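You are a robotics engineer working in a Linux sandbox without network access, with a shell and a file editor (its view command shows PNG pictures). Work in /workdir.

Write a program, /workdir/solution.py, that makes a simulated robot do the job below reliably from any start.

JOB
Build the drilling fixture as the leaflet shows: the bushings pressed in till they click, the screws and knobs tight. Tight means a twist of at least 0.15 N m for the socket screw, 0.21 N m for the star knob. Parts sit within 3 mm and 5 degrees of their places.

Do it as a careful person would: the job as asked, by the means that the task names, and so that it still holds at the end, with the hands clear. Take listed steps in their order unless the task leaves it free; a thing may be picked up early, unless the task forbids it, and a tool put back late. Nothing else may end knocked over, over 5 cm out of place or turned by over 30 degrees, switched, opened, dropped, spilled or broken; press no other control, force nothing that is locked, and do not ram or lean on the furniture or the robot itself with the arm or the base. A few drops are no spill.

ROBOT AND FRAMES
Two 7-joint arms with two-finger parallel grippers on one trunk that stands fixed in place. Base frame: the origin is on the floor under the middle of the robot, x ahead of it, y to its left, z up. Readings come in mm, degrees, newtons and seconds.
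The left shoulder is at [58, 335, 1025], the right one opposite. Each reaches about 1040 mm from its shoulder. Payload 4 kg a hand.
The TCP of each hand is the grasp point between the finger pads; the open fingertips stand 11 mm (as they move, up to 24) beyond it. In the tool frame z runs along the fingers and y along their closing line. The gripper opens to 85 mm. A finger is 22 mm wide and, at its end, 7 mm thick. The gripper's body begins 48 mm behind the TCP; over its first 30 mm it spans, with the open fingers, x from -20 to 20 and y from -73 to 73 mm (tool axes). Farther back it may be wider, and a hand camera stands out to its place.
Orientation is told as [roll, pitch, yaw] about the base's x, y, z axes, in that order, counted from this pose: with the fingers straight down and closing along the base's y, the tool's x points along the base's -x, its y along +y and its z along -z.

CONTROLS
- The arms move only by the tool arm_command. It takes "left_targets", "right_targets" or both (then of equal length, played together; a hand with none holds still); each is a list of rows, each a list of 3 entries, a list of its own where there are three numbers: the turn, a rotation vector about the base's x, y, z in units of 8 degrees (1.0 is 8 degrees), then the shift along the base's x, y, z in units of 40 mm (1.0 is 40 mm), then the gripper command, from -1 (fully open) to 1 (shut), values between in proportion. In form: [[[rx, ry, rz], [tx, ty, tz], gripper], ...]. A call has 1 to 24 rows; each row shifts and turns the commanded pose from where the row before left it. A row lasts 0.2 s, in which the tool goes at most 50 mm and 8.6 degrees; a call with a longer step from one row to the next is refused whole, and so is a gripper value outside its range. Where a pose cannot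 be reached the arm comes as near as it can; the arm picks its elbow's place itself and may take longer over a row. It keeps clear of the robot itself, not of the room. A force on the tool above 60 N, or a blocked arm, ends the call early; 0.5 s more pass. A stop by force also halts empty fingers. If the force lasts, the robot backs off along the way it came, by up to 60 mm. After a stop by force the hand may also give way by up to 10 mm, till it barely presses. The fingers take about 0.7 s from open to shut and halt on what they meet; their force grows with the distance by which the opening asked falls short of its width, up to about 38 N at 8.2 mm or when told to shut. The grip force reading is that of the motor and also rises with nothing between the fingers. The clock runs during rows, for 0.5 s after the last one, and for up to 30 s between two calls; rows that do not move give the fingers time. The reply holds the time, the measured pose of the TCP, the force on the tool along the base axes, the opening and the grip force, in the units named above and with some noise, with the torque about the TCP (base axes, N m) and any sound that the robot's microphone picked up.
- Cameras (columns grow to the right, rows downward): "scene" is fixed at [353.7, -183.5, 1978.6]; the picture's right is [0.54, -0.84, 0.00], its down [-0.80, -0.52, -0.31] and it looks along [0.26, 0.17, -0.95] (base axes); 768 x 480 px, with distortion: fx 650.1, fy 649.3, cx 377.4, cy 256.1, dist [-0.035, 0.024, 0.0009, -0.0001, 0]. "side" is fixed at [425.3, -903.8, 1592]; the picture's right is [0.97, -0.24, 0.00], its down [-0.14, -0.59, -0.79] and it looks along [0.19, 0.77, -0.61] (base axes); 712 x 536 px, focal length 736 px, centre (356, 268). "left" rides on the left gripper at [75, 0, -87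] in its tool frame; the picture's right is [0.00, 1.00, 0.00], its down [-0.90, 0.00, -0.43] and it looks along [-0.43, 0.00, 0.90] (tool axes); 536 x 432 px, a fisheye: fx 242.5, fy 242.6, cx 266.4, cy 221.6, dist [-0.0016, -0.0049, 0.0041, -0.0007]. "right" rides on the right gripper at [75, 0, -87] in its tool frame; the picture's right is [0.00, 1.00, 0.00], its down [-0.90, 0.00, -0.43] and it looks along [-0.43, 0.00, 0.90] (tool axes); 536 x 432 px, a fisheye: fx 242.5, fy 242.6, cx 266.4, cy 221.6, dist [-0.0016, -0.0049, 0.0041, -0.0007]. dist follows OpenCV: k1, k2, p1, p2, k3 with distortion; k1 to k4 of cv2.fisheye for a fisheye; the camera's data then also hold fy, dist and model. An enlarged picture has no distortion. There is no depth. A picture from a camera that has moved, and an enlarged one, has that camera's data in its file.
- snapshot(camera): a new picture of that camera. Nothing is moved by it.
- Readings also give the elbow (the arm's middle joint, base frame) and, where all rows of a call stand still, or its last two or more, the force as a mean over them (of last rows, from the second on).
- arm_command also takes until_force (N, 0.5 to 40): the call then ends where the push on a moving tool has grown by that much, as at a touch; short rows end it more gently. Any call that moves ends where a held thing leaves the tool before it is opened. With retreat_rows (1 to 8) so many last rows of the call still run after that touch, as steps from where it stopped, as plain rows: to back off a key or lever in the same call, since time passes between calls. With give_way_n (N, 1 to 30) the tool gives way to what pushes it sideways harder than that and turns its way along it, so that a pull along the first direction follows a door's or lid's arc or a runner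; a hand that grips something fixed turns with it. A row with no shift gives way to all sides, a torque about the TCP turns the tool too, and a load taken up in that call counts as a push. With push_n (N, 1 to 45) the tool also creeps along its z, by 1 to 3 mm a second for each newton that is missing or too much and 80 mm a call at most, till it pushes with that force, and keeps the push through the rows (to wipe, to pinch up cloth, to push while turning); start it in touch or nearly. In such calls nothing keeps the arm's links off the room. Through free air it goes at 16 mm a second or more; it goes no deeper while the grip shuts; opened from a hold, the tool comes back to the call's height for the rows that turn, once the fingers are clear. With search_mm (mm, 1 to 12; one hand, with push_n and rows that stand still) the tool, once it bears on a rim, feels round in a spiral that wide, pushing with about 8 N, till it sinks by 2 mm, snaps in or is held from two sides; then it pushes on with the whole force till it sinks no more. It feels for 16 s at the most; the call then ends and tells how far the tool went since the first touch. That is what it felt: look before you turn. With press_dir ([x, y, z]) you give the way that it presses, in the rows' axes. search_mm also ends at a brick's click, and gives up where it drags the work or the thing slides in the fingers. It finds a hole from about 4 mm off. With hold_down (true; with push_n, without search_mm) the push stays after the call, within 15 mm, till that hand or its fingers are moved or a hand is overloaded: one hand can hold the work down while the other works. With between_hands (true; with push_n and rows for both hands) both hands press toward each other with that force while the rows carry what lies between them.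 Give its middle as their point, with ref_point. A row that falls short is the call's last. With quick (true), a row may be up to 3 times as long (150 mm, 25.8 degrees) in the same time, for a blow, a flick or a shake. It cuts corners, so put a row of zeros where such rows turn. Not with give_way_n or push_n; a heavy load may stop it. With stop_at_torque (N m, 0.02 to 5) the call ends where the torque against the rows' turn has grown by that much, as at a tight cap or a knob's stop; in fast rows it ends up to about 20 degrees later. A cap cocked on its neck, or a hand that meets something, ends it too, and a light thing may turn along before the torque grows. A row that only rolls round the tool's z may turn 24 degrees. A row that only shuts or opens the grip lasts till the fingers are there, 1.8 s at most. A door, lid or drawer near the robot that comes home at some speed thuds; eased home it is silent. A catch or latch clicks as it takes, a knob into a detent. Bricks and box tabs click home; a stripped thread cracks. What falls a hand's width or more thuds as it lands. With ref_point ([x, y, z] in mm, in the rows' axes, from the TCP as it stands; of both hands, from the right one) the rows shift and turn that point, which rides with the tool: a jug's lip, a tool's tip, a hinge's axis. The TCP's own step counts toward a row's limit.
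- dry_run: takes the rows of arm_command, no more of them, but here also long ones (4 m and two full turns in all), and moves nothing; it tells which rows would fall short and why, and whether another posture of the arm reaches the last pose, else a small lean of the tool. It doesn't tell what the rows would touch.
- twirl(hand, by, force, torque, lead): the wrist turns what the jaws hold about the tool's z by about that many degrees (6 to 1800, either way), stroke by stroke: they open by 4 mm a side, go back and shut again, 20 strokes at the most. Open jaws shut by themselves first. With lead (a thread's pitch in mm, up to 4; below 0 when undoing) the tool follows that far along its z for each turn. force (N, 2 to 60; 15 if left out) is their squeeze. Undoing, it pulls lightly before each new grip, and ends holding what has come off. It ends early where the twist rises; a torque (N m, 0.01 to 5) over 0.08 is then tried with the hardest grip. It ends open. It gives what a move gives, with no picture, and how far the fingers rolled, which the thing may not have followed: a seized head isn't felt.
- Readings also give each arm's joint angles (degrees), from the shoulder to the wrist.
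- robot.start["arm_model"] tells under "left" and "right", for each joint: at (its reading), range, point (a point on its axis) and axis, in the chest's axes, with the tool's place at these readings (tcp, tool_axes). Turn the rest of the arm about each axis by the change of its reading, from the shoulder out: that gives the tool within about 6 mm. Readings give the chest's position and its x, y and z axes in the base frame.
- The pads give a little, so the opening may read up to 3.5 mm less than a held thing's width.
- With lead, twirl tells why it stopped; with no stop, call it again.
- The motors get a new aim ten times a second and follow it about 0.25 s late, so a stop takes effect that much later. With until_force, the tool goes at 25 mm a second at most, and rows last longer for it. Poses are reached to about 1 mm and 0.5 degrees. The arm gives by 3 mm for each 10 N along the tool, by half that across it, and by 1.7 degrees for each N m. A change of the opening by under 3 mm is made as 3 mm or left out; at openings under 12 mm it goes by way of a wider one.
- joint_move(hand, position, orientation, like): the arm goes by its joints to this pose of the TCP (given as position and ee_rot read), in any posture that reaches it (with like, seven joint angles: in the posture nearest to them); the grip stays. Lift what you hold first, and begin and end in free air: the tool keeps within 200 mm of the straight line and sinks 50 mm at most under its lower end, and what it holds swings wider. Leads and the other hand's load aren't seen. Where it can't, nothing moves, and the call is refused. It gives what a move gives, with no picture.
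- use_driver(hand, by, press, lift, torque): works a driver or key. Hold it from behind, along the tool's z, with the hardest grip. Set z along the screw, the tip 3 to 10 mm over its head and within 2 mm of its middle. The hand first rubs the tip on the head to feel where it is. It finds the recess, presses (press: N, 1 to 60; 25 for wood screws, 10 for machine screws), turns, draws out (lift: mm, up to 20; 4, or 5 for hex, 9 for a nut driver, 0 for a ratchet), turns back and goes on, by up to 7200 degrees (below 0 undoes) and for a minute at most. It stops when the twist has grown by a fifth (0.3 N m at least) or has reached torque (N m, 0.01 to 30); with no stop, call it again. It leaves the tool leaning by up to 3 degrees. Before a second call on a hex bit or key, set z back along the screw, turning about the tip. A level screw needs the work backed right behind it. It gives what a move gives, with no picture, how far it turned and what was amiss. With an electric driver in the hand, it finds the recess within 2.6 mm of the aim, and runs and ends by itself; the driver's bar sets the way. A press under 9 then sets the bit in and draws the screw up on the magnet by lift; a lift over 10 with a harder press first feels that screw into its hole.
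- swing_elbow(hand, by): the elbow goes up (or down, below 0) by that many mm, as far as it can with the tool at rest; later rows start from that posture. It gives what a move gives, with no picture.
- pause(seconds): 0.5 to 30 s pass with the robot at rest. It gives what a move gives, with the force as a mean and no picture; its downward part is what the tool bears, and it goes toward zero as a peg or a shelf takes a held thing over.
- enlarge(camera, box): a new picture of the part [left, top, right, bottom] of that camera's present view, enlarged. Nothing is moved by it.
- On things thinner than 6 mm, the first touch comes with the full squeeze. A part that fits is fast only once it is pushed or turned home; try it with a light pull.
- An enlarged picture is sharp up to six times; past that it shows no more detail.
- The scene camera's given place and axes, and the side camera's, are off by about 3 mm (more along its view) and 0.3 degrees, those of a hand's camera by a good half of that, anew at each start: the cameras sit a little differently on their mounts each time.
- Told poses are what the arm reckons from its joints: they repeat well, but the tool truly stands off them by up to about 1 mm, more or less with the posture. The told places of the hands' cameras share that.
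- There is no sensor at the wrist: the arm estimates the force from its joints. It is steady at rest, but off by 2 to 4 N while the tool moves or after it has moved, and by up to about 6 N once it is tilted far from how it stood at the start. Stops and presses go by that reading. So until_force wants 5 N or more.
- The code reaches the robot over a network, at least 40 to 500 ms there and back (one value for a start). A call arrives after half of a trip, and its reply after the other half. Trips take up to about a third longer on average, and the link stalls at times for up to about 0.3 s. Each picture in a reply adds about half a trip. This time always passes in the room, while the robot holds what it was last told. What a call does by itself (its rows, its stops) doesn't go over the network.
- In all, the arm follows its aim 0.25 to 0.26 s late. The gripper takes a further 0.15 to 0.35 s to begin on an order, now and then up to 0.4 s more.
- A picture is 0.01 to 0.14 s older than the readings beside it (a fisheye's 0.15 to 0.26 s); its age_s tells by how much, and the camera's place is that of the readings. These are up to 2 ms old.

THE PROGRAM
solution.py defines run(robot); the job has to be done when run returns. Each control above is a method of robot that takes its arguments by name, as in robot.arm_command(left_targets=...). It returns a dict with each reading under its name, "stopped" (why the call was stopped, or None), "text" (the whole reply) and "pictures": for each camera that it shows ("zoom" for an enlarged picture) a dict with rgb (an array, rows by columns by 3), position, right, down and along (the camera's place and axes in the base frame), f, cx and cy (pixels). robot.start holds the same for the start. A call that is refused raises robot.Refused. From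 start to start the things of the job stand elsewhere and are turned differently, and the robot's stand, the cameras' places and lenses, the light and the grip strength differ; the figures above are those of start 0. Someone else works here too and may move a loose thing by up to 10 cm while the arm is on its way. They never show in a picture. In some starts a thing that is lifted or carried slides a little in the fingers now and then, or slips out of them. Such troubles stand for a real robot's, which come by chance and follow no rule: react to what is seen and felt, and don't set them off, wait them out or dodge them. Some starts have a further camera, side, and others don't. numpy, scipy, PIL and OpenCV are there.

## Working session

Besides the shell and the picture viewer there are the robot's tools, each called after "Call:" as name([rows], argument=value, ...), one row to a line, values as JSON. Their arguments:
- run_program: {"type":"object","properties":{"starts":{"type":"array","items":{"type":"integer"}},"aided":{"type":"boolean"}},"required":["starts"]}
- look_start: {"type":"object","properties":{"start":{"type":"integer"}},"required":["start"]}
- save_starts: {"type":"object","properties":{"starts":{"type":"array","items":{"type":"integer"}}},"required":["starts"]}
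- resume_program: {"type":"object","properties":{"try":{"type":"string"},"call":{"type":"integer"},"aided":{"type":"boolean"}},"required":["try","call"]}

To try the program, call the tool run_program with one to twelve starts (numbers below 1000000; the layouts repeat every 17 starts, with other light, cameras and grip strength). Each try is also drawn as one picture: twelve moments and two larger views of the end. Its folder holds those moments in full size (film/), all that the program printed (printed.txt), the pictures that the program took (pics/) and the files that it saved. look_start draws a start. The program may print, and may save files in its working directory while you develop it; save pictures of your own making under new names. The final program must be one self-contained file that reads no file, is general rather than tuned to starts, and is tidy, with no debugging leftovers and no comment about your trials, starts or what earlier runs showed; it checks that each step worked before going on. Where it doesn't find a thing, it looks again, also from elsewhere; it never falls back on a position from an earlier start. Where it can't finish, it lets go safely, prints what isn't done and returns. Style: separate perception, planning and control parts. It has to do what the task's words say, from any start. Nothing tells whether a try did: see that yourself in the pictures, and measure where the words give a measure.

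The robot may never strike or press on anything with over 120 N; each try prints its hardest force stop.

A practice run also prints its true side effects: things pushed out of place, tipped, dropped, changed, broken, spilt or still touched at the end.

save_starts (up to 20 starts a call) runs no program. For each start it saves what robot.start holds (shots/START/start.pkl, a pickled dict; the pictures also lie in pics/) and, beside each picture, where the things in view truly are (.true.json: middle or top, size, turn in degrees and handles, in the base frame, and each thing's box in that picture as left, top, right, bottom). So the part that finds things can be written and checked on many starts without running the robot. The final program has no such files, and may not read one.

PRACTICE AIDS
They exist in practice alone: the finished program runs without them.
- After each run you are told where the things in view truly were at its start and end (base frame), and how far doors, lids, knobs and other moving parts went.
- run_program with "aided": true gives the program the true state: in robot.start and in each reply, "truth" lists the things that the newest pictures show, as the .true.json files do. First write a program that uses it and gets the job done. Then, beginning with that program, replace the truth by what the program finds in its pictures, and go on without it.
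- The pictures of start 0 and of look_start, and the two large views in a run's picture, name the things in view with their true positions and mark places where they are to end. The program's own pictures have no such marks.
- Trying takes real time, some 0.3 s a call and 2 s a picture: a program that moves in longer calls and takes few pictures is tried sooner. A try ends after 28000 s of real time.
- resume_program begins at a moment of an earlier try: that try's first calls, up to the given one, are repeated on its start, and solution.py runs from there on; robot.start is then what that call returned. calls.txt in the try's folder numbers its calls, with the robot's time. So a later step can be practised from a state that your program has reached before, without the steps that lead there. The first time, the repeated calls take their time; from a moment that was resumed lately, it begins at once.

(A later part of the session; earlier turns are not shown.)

```bash
cd /workdir; cat src/f_lookout.py
```

```text
# ======================================================================================
# The job: keeping track of things, and building the fixture
# ======================================================================================


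def near_to(wanted, weight=0.05):
    return lambda direction: weight * angle_between(direction, wanted)


class Lookout:
    """Points the cameras and keeps the world up to date."""

    def __init__(self, rig, world):
        self.rig, self.world = rig, world
        self.mirages = []       # sightings that a closer look did not bear out
        self.first_trust = {}   # the credit that the board, the base and the leaflet had at first

    def nearest_hand(self, point):
        return min(self.rig.hands, key=lambda hand: length(hand.arm.shoulder - point))

    def clear_view(self):
        """Takes both hands aside, in whichever order they make way for each other."""
        left, right = self.rig.hands
        with suppress(Setback):
            left.retire(self.world)
        right.retire(self.world)
        left.retire(self.world)

    def look_from_anywhere(self, attempt, point, radius):
        """What attempt(camera) gives from overhead or, where that is nothing, from either hand over a point."""
        self.clear_view()
        result = attempt(self.rig.overhead)
        for hand in self.rig.hands:
            if not result:
                with suppress(Setback):
                    hand.go_to_see(point, radius, near_to(UP), self.world)
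                    result = attempt(hand.camera)
                hand.retire(self.world)
        return result

    def get_bearings(self):
        """Finds the base, the board and the leaflet, and corrects all cameras on the base."""
        world, overhead = self.world, self.rig.overhead
        ahead = np.mean([arm.shoulder for arm in self.rig.arms], axis=0) + (650, 0, -275)
        world.add(BENCH, pose_of(ahead + 150 * UP))     # keeps the hands high until the bench has been seen
        things = self.look_from_anywhere(partial(self.survey, ahead), ahead, 400)
        if things is None:
            raise Setback("the fixture's base on its board is nowhere to be seen")
        world.things = things
        bench, base, *scenery = things
        true_base = blend(*(self.calibrate(hand) for hand in self.rig.hands), 0.5)
        correction = true_base @ inverse(base.pose)
        view = overhead.look_at(base)
        from_overhead = fit(BASE, base.pose, [view], spread((8, 8, 25), 0, 2), 12)
        if agreement(BASE, from_overhead, [view]) > LIKELY:
            overhead.error = inverse(overhead.mount) @ true_base @ inverse(from_overhead) @ view.camera
        base.pose = true_base
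        for thing, depth in zip(scenery, (0, 9)):
            guess = correction @ thing.pose
            sight = (guess - overhead.pose)[:3, 3]
            guess = shifted(guess, sight * (base.pose[2, 3] - depth - guess[2, 3]) / sight[2])
            thing.pose = fit(thing.kind, guess, [overhead.look_at(thing)], spread((6, 6, 0), 0, 2), 12, [base])
        bench.pose = shifted(world.the(BOARD).pose, -9 * UP)

    @staticmethod
    def survey(ahead, camera):
        """The bench, the base, the board and, if it shows, the leaflet, as a camera has them; or None."""
        for height in (0, 45, -45, 90, -90):
            overview = camera.look(ahead, 900)
            for _, rough in find(BASE, overview, World([Thing(BENCH, pose_of(ahead + height * UP))]), ahead, 420)[:1]:
                view = camera.look_at(Thing(BASE, rough))
                poses = [fit(BASE, turned(levelled(rough), turn(flip * UP)), [view], spread((8, 8, 25), 0, 2), 8)
                         for flip in (0, 180)]
                trust, pose = ranked((agreement(BASE, pose, [view]), pose) for pose in poses)[0]
                seen = World([Thing(BENCH, shifted(pose, -9 * UP)), Thing(BASE, pose)])
                for kind, within in ((BOARD, 160), (LEAFLET, 600)):
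                    sightings = find(kind, overview, World(seen.things[:1]), pose[:3, 3], within)
                    like_base = [p for t, p in sightings if t > 0.45 and pose_gap(p, pose)[1] < 70]
                    seen.things += [Thing(kind, levelled(p)) for p in like_base[:1]]
                if trust > LIKELY and seen.loose(BOARD):
                    return seen.things
        return None

    def calibrate(self, hand):
        """Corrects a hand's camera from views of the base, and tells where that camera has the base."""
        base = self.world.the(BASE)
        toward = hand.arm.shoulder - base.middle
        azimuth = np.degrees(np.arctan2(toward[1], toward[0]))
        cameras, seen = [], []
        for aside, slope, twist in ((0, 15, -100), (75, 45, -30), (-75, 45, 30), (0, 15, 100),
                                    (40, 30, 70), (-40, 30, -70), (0, 30, 0)):
            if len(seen) == 4:
                break
            with suppress(Setback):
                hand.go_to_see(base.middle, 110, near_to(bearing(azimuth + aside, slope)), self.world, twists=[twist])
                view = hand.camera.look_at(base)
                pose = fit(BASE, base.pose, [view], spread(8, 0.5, 1), 16)
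                if agreement(BASE, pose, [view]) > 0.62:
                    cameras.append(view.camera)
                    seen.append(pose)
        if len(seen) < 3:
            raise Setback(f"the {hand.name} camera does not make out the base")
        hand.camera.error, pose = solve_mount(cameras, seen)
        hand.retire(self.world)
        return pose

    def missing(self, kind):
        return PARTS[kind] - sum(thing.kind is kind for thing in self.world.things)

    def review(self):
        """Checks from overhead that the loose things are where they were, and seeks those that are not."""
        self.review_base()
        for leaflet in self.world.loose(LEAFLET):
            self.track(leaflet, self.rig.overhead)
        for thing in [t for kind in PARTS for t in self.world.loose(kind)]:
            view, others = self.rig.overhead.look_at(thing), self.world.without(thing).things
            if Outline(thing.kind, thing.pose, view, others).share_shown > 0.5:
                pose = fit(thing.kind, thing.pose, [view], spread((2, 2, 0), 1, 2), 4, others)
                if credit(thing.kind, pose, [view], others) < 0.6:
                    self.world.forget(thing)
        wanted = [kind for kind in PARTS if self.missing(kind)]
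        if wanted:
            centres = [c for c in self.tiles(220, 260) if np.ptp(self.rig.overhead.frame(c, 170), axis=0).min() > 60]
            views = [self.rig.overhead.look(centre, 170) for centre in centres]
            for kind in wanted:
                self.take_in(kind, views, self.rig.overhead)

    def review_base(self):
        if not self.look_from_anywhere(self.track_base, self.world.the(BASE).middle, 200):
            raise Setback("the fixture's base is not where it was")

    def track_base(self, camera):
        self.track(self.world.the(BOARD), camera)
        return self.track(self.world.the(BASE), camera)

    def track(self, thing, camera):
        """Follows a thing that stands level to where it is now; tells whether it was to be seen."""
        kind, others = thing.kind, [t for t in self.world.things if t.built_in]
        doubt = spread((8, 8, 0), 0, 600 / kind.shape.radius)
        trust, pose = refit(kind, thing.pose, [camera.look_at(thing, 30)], doubt, others)
        if trust < self.first_trust.setdefault(kind, trust) - 0.1:
            trust, pose = ranked([(trust + 0.05, pose), *find_slid(thing, camera.look_at(thing, 160), others)])[0]
        if trust > 0.45:
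            self.note(thing, pose)
        return trust > 0.45

    def note(self, thing, pose):
        """Takes a sighting of a thing that stands level as its new place if it has plainly moved."""
        pose = levelled(shifted(pose, (thing.pose - pose)[2, 3] * UP))
        if mismatch(thing.kind, pose, thing.pose) > thing.kind.shape.radius / 100:
            self.world.move(thing, pose)

    def tiles(self, depth, width):
        """Points spread over the bench around the board, the nearest to its middle first."""
        points = [(x, y, 0) for x in np.arange(-210 + depth / 2, 230, depth) for y in np.arange(-2, 2.1) * width]
        return apply(self.world.the(BOARD).pose, sorted(points, key=length))

    def take_in(self, kind, views, camera):
        """Adds to the world what the views show of a kind and a closer look bears out."""
        sightings = ranked(sighting for view in views for sighting in find(kind, view, self.world))
        checked, confirmed = [], []
        for trust, pose in sightings:
            middle = apply(pose, kind.shape.middle)
            enough = sum(t > 0.7 for t, _ in confirmed) >= self.missing(kind)
            if trust < (0.35 if kind.small else 0.25) or enough or len(checked) == self.missing(kind) + 3:
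                break
            if all(length((middle - other)[:2]) > min(kind.shape.radius, 25) for other in checked):
                checked.append(middle)
                view = camera.look_at(Thing(kind, pose), 20)
                closer = find(kind, view, self.world, middle, 35)[:1]
                if kind in BARS and closer and closer[0][0] < SURE:
                    closer.append(fit_askew(kind, closer[0][1], [view], self.world.things))
                confirmed += ranked(closer)[:1]
        for trust, pose in ranked(confirmed):
            thing = Thing(kind, pose)
            doubted = sum(m.kind is kind and length(m.middle - thing.middle) < 10 for m in self.mirages)
            parts = World(t for t in self.world.things if t.kind.small or t.kind is kind)
            if (self.missing(kind) and trust > LIKELY + 0.1 * doubted
                    and room(apply(pose, kind.shape.points), parts) > -2):
                self.world.things.append(thing)

    def search(self, kind):
        """Looks over the bench with the hands' cameras until one such part has turned up."""
        for side, centre in itertools.product((70, -70), self.tiles(220, 210)):
            hand = self.nearest_hand(centre)
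            hand.partner.retire(self.world)
            with suppress(Setback):
                hand.go_to_see(centre, 110, near_to(bearing(180 + side, 20)), self.world)
                self.take_in(kind, [hand.camera.look(centre, 170)], hand.camera)
            if self.world.loose(kind):
                return
        raise Setback(f"no {kind.name} is to be seen")

    def views_around(self, thing, hand):
        """Two views of a thing from different sides."""
        views = []

        def dislike(direction):
            apart = sum(abs(angle_between(direction, view.eye - thing.middle) - 45) for view in views)
            return (apart + 0.5 * abs(angle_between(direction, UP) - 25)) / 15

        for _ in range(2):
            hand.go_to_see(thing.middle, thing.kind.shape.radius, dislike, self.world, self.world.without(thing).things)
            views.append(hand.camera.look_at(thing, 28))
        return views

    def measure(self, thing, hand):
        """Takes the pose of a loose part with the camera of the hand that is to fetch it."""
        kind, others = thing.kind, self.world.without(thing)
        views = self.views_around(thing, hand)
        doubt = spread(3, 6, 6) if kind.small else spread(3, (2, 5), 2, thing.pose[:3, :3])
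        starts = [thing.pose] + [pose for _, pose in find(kind, views[0], others, thing.middle, 30)[:2]]
        poses = [fit(kind, start, views, doubt, 5 if kind.small else 8, others.things) for start in starts]
        if kind in BARS:
            poses += [fit_askew(kind, start, views, others.things)[1] for start in starts[:2]]
        best = max(poses, key=lambda pose: credit(kind, pose, views, others.things))
        trust, pose = refit(kind, best, views, doubt, others.things)
        if trust < LIKELY:
            self.world.forget(thing)
            self.mirages.append(thing)
            raise Setback(f"the {kind.name} is not where it was seen")
        thing.pose = self.rested(kind, pose, others)
        if kind.small:
            board = self.world.the(BOARD)
            board.pose = fit(BOARD, board.pose, views, spread((0.3, 0.3, 0), 0, 0), 2, self.world.without(board).things)

    @staticmethod
    def rested(kind, pose, world):
        """A measured pose, put right by the surface under it if it fairly agrees with that or is sunk into it."""
        rest = world.settle(kind, levelled(pose) if angle_between(pose[:3, 2], UP) < 3.5 else pose)
        sunk = apply(pose, kind.shape.corners)[:, 2].min() < apply(rest, kind.shape.corners)[:, 2].min()
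        return rest if mismatch(kind, rest, pose) < (4.5 if sunk else 2) else pose

    def confirm(self, thing, hand):
        """A last look from over a grasp; gives the small change that puts the part's pose right."""
        others = self.world.without(thing).things
        view = hand.camera.look_at(thing)
        pose = fit(thing.kind, thing.pose, [view], spread((1, 1, 0), 0, 0.5), 3, others)
        hidden = Outline(thing.kind, pose, view, others).share_shown < 0.35
        if not hidden and credit(thing.kind, pose, [view], others) < 0.45:
            self.world.forget(thing)
            raise Setback(f"the {thing.kind.name} is no longer where it was")
        return np.eye(4) if hidden else pose @ inverse(thing.pose)

    def measure_load(self, hand, agreed, weight):
        """Finds out how a part sits in the fingers; unless it has plainly slid, the new look has so much weight."""
        thing, axes = hand.load, hand.pose[:3, :3]
        doubt = spread((3, 0.7, 3), (1, 10), 1, axes) if thing.kind.small else spread((4, 0.7, 3), (1, 3), 0.5, axes)
        trust, pose = refit(thing.kind, thing.pose, self.pair_of_views(thing, hand, agreed), doubt,
                            self.world.without(thing).things)
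        if trust < 0.45:
            raise Setback(f"the {thing.kind.name} cannot be made out in the fingers")
        if mismatch(thing.kind, pose, thing.pose) < 2:
            pose = blend(thing.pose, pose, weight)
        thing.pose, hand.grasp = pose, replace(hand.grasp, tool=inverse(pose) @ hand.pose)

    def base_seen_by(self, hand):
        """The base's pose as a hand's camera has it from where that hand stands."""
        base = self.world.the(BASE)
        others = self.world.without(base).things
        view = hand.camera.look_at(base, 0)
        pose = fit(BASE, base.pose, [view], spread((2, 2, 1), 0.15, 0.7), 7, others)
        outline = Outline(BASE, pose, view, others)
        if outline.share_shown < 0.08:
            return base.pose
        if outline.agreement() < 0.6:
            view = hand.camera.look_at(base, 60)
            trust, pose = refit(BASE, pose, [view], spread((12, 12, 0.5), 0.1, 5), others)
            if trust < 0.5:
                raise Setback("the fixture's base is not where it was")
        return pose

    def post_watcher(self, hand, point):
        """Puts the other hand where it sees a point from a second side."""
        own = unit(hand.camera.pose[:3, 3] - point)

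        def dislike(direction):
            return 3 * (direction @ own) ** 2 + abs(angle_between(direction, UP) - 58) / 25

        screens = [t for t in self.world.things if t is not hand.load] + [Thing(gripper(round(hand.gap)), hand.pose)]
        hand.partner.go_to_see(point, 59 if hand.load.kind.small else 130, dislike, self.world, screens)

    @staticmethod
    def pair_of_views(thing, hand, agreed):
        """Views of a thing from both hands; agreed takes the partner's reckoning over into the hand's."""
        views = [hand.camera.look_at(thing), hand.partner.camera.look_at(thing)]
        views[1].camera = agreed @ views[1].camera
        return views

    def seated(self, seat, thing, views, base):
        """The pose over its seat of a part that the views show in that seat, straight or else leaning, or None."""
        kind, others = seat.kind, self.world.without(thing).things
        doubt = spread((0.05, 0.05, 3), 0.2, 12) if kind.small else spread((0.5, 0.5, 2), 1, 0.3)
        guess = upright_like(thing.pose, seat.pose(base, (thing.pose - seat.pose(base))[2, 3]), kind)
        trust, pose = refit(kind, guess, views, doubt, others)
        if kind.small and trust < 0.7:
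            leaning = refit(kind, guess, views, spread((1.1, 1.1, 2.5), 3.5, 12), others)
            trust, pose = leaning if leaning[0] > max(trust + 0.15, 0.7) else (trust, pose)
        over = inverse(seat.pose(base)) @ pose
        play = 1 + 1.5 * kind.small * ramp(over[2, 3], 3, 8)
        straight = length(over[:2, 3]) < 2.5 * play and angle_between(over[:3, 2], UP) < 6 * play
        return over if trust > 0.5 and straight and over[2, 3] < seat.entry - 2 else None

    def inspect(self, seat, thing):
        """Like seated, but from two close views that are taken for the purpose."""
        self.review_base()
        hand = self.nearest_hand(thing.middle)
        views = self.views_around(thing, hand)
        return self.seated(seat, thing, views, self.base_seen_by(hand))
```

```bash
cd /workdir; cat src/g_job.py
```

```text
class Job:
    def __init__(self, robot):
        self.rig, self.world = Rig(robot), World()
        self.lookout = Lookout(self.rig, self.world)
        self.parts = {}
        self.finished = set()
        self.base_home = None       # where on the board the base stood before it was drawn near

    @property
    def base(self):
        return self.world.the(BASE).pose

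    def build(self):
        self.lookout.get_bearings()
        self.complete(BRIDGE_SEAT)
        for seat in SCREW_SEATS:
            self.persist(partial(self.mount, seat, []), 7)
        self.persist(self.draw_base_near, 6)
        for seat in SEATS[1:]:
            self.complete(seat)

    def complete(self, seat):
        """Mounts a part and presses or turns it home."""
        tried = []
        fasten = self.tighten if seat.kind in THREADS else self.press
        self.persist(lambda: self.mount(seat, tried) and (seat.rest == 0 or fasten(seat)), 10)

    def persist(self, step, attempts=3):
        """Repeats a step until it tells that it is done; the last of so many setbacks is passed on."""
        for _ in range(attempts + 8):
            try:
                if step():
                    return
            except Setback as setback:
                print(f"Setback: {setback}.")
                attempts -= 1
                self.let_go()
                if attempts == 0:
                    raise
                with suppress(Setback):
                    self.lookout.review_base()
        raise Setback("a step leads nowhere")

    def let_go(self):
        """Lays down what the hands hold and takes them off the work."""
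        for hand in self.rig.hands:
            if hand.load is not None and hand.holds_something():
                with suppress(Setback):
                    hand.partner.retire(self.world)
                    self.lookout.track_base(self.rig.overhead)
                with suppress(Setback):
                    self.lay_down(hand, plan_put_aside(hand.arm, hand.load, hand.grasp, hand.origin, self.world))
            self.world.forget(hand.load)
            hand.load = None
            with suppress(Setback):
                if hand.holds_something():
                    hand.set_opening(hand.gap + 9)
                if hand_room(hand.pose, max(hand.gap, 0), self.world) < 25:
                    hand.rise()

    def mount(self, seat, tried):
        """Takes a part to its seat or, failing that, to a better place; tells whether it is seated."""
        if seat in self.parts:
            return True
        self.lookout.review()
        if not self.world.loose(seat.kind):
            self.lookout.search(seat.kind)

        def claim(thing):
            x, y, _ = apply(inverse(self.base), thing.middle)
            return abs(x) < 75 and abs(y) < 120, y * seat.place[1]

        thing = max(self.world.loose(seat.kind), key=claim)
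        hand, transfer = self.fetch(thing, seat.pose(self.base, seat.release), tried)
        if transfer.fitting:
            self.insert(hand, seat, transfer.put)
        else:
            self.lay_down(hand, transfer.put)
        return transfer.fitting

    def fetch(self, thing, goal, tried, keep_free=()):
        """Measures a part, plans its next transfer and picks it up."""
        arm = plan_transfer(thing, goal, self.world, self.rig.arms, keep_free, tried).arm
        self.lookout.clear_view()
        self.lookout.measure(thing, self.rig.hand_of(arm) if arm else self.lookout.nearest_hand(thing.middle))
        transfer = plan_transfer(thing, goal, self.world, self.rig.arms, keep_free, tried)
        if transfer.arm is None:
            if thing.kind in BARS and not keep_free and apply(inverse(self.base), thing.middle)[0] > 75:
                self.persist(self.draw_base_near)
            self.push(thing, useful_pushes(thing, self.world))
            raise Setback(f"the fingers cannot get at the {thing.kind.name}")
        hand, grasp = self.rig.hand_of(transfer.arm), transfer.grasp
        tried.append(transfer.pick)
        hand.partner.retire(self.world)
        hand.set_opening(grasp.opening)
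        hand.travel(shifted(transfer.pick, HOVER * UP), self.world)
        thing.pose = self.lookout.confirm(thing, hand) @ transfer.pick @ inverse(grasp.tool)
        self.take_hold(hand, thing.pose @ grasp.tool, apply(thing.pose, thing.kind.shape.corners)[:, 2].max())
        if not (0.5 * grasp.width if transfer.fitting else 5) < hand.gap < grasp.opening - 1:
            raise Setback(f"the fingers missed the {thing.kind.name}")
        hand.load, hand.grasp, hand.origin = thing, replace(grasp, tool=inverse(thing.pose) @ hand.pose), thing.pose
        hand.rise()
        tried.append(transfer.put)
        return hand, transfer

    @staticmethod
    def reach_down(hand, tool, top):
        """Lowers the open fingers past the top of a thing to a pose."""
        tips = apply(tool, [(x, 0, tip_reach(hand.gap)) for x in (-11, 11)])
        above = shifted(tool, np.clip(top + 3 - tips[:, 2].min(), 0, HOVER) * UP)
        if hand.creep(above, 5):
            hand.trim(above, apply(above, 20 * UP))
            hand.creep(tool)
        if pose_gap(hand.pose, tool)[0] > 2.5:
            raise Setback("the fingers met something on their way down")

    def take_hold(self, hand, tool, top):
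        self.reach_down(hand, tool, top)
        hand.set_opening(0)

    def lay_down(self, hand, tool):
        if tool is None:
            raise Setback("there is no room to lay a part down")
        thing = hand.load
        hand.travel(shifted(tool, HOVER * UP), self.world)
        if hand.creep(shifted(tool, 15 * UP), 5):
            hand.creep(shifted(tool, -1.2 * UP))
        hand.set_opening(hand.gap + 9)
        thing.pose = self.world.without(thing).settle(thing.kind, thing.pose)
        if thing.kind in BARS and abs(tool[2, 1]) > 0.35:
            hand.glide(shifted(hand.pose, -24 * tool[:3, 2]), 3)
        hand.rise()

    def insert(self, hand, seat, tool):
        """Brings the held part over its seat, lines it up under the eyes of both hands and lets it in."""
        thing, lookout = hand.load, self.lookout
        hand.travel(shifted(tool, (seat.entry + 18 - seat.release) * UP), self.world)
        lookout.post_watcher(hand, seat.pose(self.base, seat.entry)[:3, 3])
        for aside in (0 * EX, 0 * EX, *(0.9 * bearing(azimuth, 90) for azimuth in (0, 180, 90, 270))):
            base = lookout.base_seen_by(hand)
            agreed = base @ inverse(lookout.base_seen_by(hand.partner))
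            self.line_up(hand, seat, shifted(base, aside), agreed)
            hand.creep(shifted(hand.pose, (seat.pose(base, seat.release) - thing.pose)[2, 3] * UP), 1.5, 11)
            height = (thing.pose - seat.pose(base))[2, 3]
            if height < max(seat.release + 2, seat.entry - 5 if seat.kind.small else 0):
                break
            hand.rise(seat.entry + 6 - height)
        else:
            raise Setback(f"the {seat.name} does not go in")
        hand.set_opening(hand.gap + 9)
        hand.rise(30)
        thing.pose = shifted(thing.pose, (min(seat.rest, height) - height) * UP)
        thing.built_in, self.parts[seat] = True, thing
        self.check_seated(seat, lookout.pair_of_views(thing, hand, agreed), base)
        if seat.rest == 0:
            self.finished.add(seat)

    def check_seated(self, seat, views, base):
        """The pose over its seat of a mounted part; one that is not there counts as loose again."""
        thing = self.parts[seat]
        over = self.lookout.seated(seat, thing, views, base)
        if over is None:
            over = self.lookout.inspect(seat, thing)
        if over is None:
            self.world.forget(self.parts.pop(seat))
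            self.finished.discard(seat)
            raise Setback(f"the {seat.name} is not in its seat")
        thing.pose = seat.pose(self.base) @ over
        return over

    def line_up(self, hand, seat, base, agreed):
        """Moves the held part until both cameras show it just over its seat."""
        thing = hand.load
        ends = np.outer((1, -1), EY * (0 if seat.kind.small else 90)) + thing.kind.shape.corners[:, 2].min() * UP
        for weight in (1, 0.7, 0.5, 0.4, 0.3, 0.2, 0.2):
            self.lookout.measure_load(hand, agreed, weight)
            wanted = upright_like(thing.pose, seat.pose(base, seat.entry + 4), seat.kind)
            miss = apply(thing.pose, ends) - apply(wanted, ends)
            if np.linalg.norm(miss * (1, 1, 0.4), axis=1).max() < 0.65 and pose_gap(thing.pose, wanted)[1] < 1.5:
                return
            tool = wanted @ hand.grasp.tool
            lowest = shifted(tool, (seat.release - seat.entry - 2) * UP)
            if hand_room(lowest, hand.gap, self.world.without(thing)) < -1 or hand.falls_short([tool, lowest]):
                raise Setback(f"the {seat.name} sits badly in the fingers")
            hand.glide(shifted(tool, max(miss[:, 2].min() - 3, 0) * UP), 8)
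            hand.trim(tool, apply(wanted, ends))
        raise Setback(f"the {seat.name} does not keep still in the fingers")

    def draw_base_near(self):
        """Slides the base to where the upright hands reach all of it, after clearing the way."""
        self.lookout.review()
        if self.base_home is None:
            self.base_home = inverse(self.world.the(BOARD).pose) @ self.base
        return self.slide_base(plan_work_place(self.world, self.rig.arms), 12)

    def put_base_back(self, tolerances):
        self.lookout.review()
        return self.slide_base(self.world.the(BOARD).pose @ self.base_home, next(tolerances))

    def slide_base(self, goal, tolerance):
        """Moves a part out of the base's way or else the base by its bridge; tells whether it was there."""
        if mismatch(BASE, self.base, goal) < tolerance:
            return True
        swept = [Thing(BASE, pose) for pose in line(self.base, goal, 50)]
        for thing in [t for kind in PARTS for t in self.world.loose(kind)]:
            if room(apply(thing.pose, thing.kind.shape.points), World(swept)) < 8:
                hand, transfer = self.fetch(thing, None, [], swept)
                self.lay_down(hand, transfer.put)
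                return False
        bridge = self.parts.get(BRIDGE_SEAT)
        if bridge is None:
            base = self.world.the(BASE)
            self.push(base, [(base.middle, (goal - base.pose)[0, 3] * base.pose[:3, 0])])
            return True
        transfer = plan_slide(bridge, goal @ inverse(self.base), self.world, self.rig.arms)
        if transfer.arm is None:
            raise Setback("the fingers cannot get at the bridge")
        hand = self.rig.hand_of(transfer.arm)
        hand.set_opening(transfer.grasp.opening)
        hand.travel(shifted(transfer.pick, HOVER * UP), self.world)
        self.take_hold(hand, transfer.pick, bridge.pose[2, 3] + 26)
        start = hand.pose
        lag = 3.2 * unit((goal - self.base)[:3, 3])
        hand.creep(shifted(goal @ inverse(self.base) @ start, lag), 5, 22)
        self.world.move(self.world.the(BASE), levelled(hand.pose @ inverse(start) @ self.base))
        hand.set_opening(transfer.grasp.opening + 4)
        hand.rise()
        return False

    def push(self, thing, pushes):
        """Makes the first of some pushes (point, shift) for which the shut fingers have room."""
        plans = ((shift, plan_push(thing, point, shift, self.world, self.rig.arms)) for point, shift in pushes)
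        shift, plan = next(((shift, plan) for shift, plan in plans if plan), (None, None))
        if plan is None:
            raise Setback(f"the {thing.kind.name} cannot be pushed along")
        arm, start, end = plan
        hand = self.rig.hand_of(arm)
        hand.partner.retire(self.world)
        hand.set_opening(0)
        hand.travel(shifted(start, HOVER * UP), self.world)
        if hand.creep(start, 4):
            hand.creep(end, 4, 20)
            thing.pose = shifted(thing.pose, shift + (hand.pose - end)[:3, 3] * (1, 1, 0))
            hand.glide(shifted(hand.pose, -4 * unit(shift)))
        hand.rise()

    def hover_over(self, seat, opening):
        """Brings a hand upright over a seated part; gives the hand, the seat as it sees it and the part's pose over that."""
        thing = self.parts[seat]
        hand = self.lookout.nearest_hand(thing.middle)
        above = hand.arm.aimed(seat.pose(self.base, seat.kind.shape.top + 58)[:3, 3], -UP, 0)
        hand.partner.retire(self.world)
        hand.set_opening(opening)
        hand.travel(above, self.world)
        base = self.lookout.base_seen_by(hand)
        self.lookout.note(self.world.the(BASE), base)
        over = self.check_seated(seat, [hand.camera.look_at(thing)], base)
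        hand.travel(above, self.world)
        return hand, seat.pose(base), over

    def press(self, seat):
        """Presses a bushing till it clicks, or the pin till it is down; tells whether it is home."""
        hand, home, over = self.hover_over(seat, 0)
        height = over[2, 3]
        if seat.kind is PIN and height < 0.8:
            self.finished.add(seat)
        if height < 2.2 and seat in self.finished:
            return True
        top = apply(home, (height + seat.kind.shape.top) * UP)
        touching = hand.arm.aimed(top + tip_reach(0) * UP, -UP, 0)
        hand.glide(shifted(touching, 5 * UP), 10)
        clicks = self.rig.clicks
        hand.creep(shifted(touching, -(height + 5) * UP), 1.5)
        for force in (25, 45, 45):
            if self.rig.clicks == clicks:
                hand.follow([hand.pose] * 10, push_n=force)
        for _ in range(4):
            if self.rig.clicks == clicks and hand.reading("contact_force")[2] < 53:
                hand.follow([shifted(hand.pose, -1.2 * UP)] * 3)
        hand.rise()
        if self.rig.clicks > clicks or seat.kind is PIN:
            self.finished.add(seat)
        if seat not in self.finished:
            raise Setback(f"the {seat.name} has not clicked")
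        return False

    def tighten(self, seat):
        """Turns a screw or a knob down its thread; tells whether it is down and has borne its twist."""
        thread = THREADS[seat.kind]
        hand, home, over = self.hover_over(seat, seat.kind.shape.size[0] + 12)
        height, lean = over[2, 3], home[:3, :2] @ over[:2, 3]
        if height < 2.5 and seat in self.finished:
            return True
        self.finished.discard(seat)
        grip = min(height, seat.rest) + seat.kind.shape.top - thread.depth + tip_reach(thread.width)
        tools = [home @ pose_of(grip * UP, turn(spin * UP) @ levelled(over)[:3, :3] @ FINGERS_DOWN)
                 for spin in range(0, 360, 60)]
        tool = min(tools, key=lambda t: abs(hand.arm.twist(t)) - 100 * (t[:3, 1] @ lean) ** 2)
        hand.glide(shifted(tool, 25 * UP))
        self.reach_down(hand, tool, home[2, 3] + height + seat.kind.shape.top)
        run = 0
        while run < height + 1.2 * thread.pitch:
            rolled, resists = hand.twirl(by=900, force=30, lead=thread.pitch, torque=0.33)
            run = np.inf if resists else run + rolled / 360 * thread.pitch
            upright = turned(hand.pose, swing(hand.pose[:3, 2], -UP))[:3, :3]
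            hand.creep(pose_of(tool[:3, 3] - min(run, np.clip(height, 0, seat.rest)) * UP, upright))
        if seat.kind is SCREW:
            hand.twirl(by=200, force=60, torque=0.4)
        twists = [0, 0]
        while len(twists) < 13 and twists[-2] < thread.tight + 0.03:
            twists = sorted(twists + [hand.twist_borne(6 if seat.kind is SCREW else 3)])
        hand.rise()
        self.lookout.review_base()
        if twists[-2] < thread.tight:
            raise Setback(f"the {seat.name} bears only {twists[-2]:.2f} N m")
        print(f"The {seat.name} bears {twists[-2]:.2f} N m.")
        self.finished.add(seat)
        return False

    def finish(self):
        """Puts the base back, takes the hands clear and looks the fixture over."""
        if self.base_home is not None:
            try:
                self.persist(partial(self.put_base_back, itertools.count(2.0)))
            except Setback:
                print("Not done: the base is not back in its place.")
        for seat, thing in list(self.parts.items()):
            with suppress(Setback):
                self.lookout.clear_view()
                self.check_seated(seat, [self.rig.overhead.look_at(thing)], self.base)
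        with suppress(Setback):
            self.lookout.clear_view()
        undone = [seat.name for seat in SEATS if seat not in self.finished]
        print(f"Not done: {', '.join(undone)}." if undone else "The drilling fixture is built.")


def run(robot):
    job = Job(robot)
    try:
        job.build()
    except Setback as setback:
        print(f"Giving up: {setback}.")
        job.let_go()
    job.finish()
```

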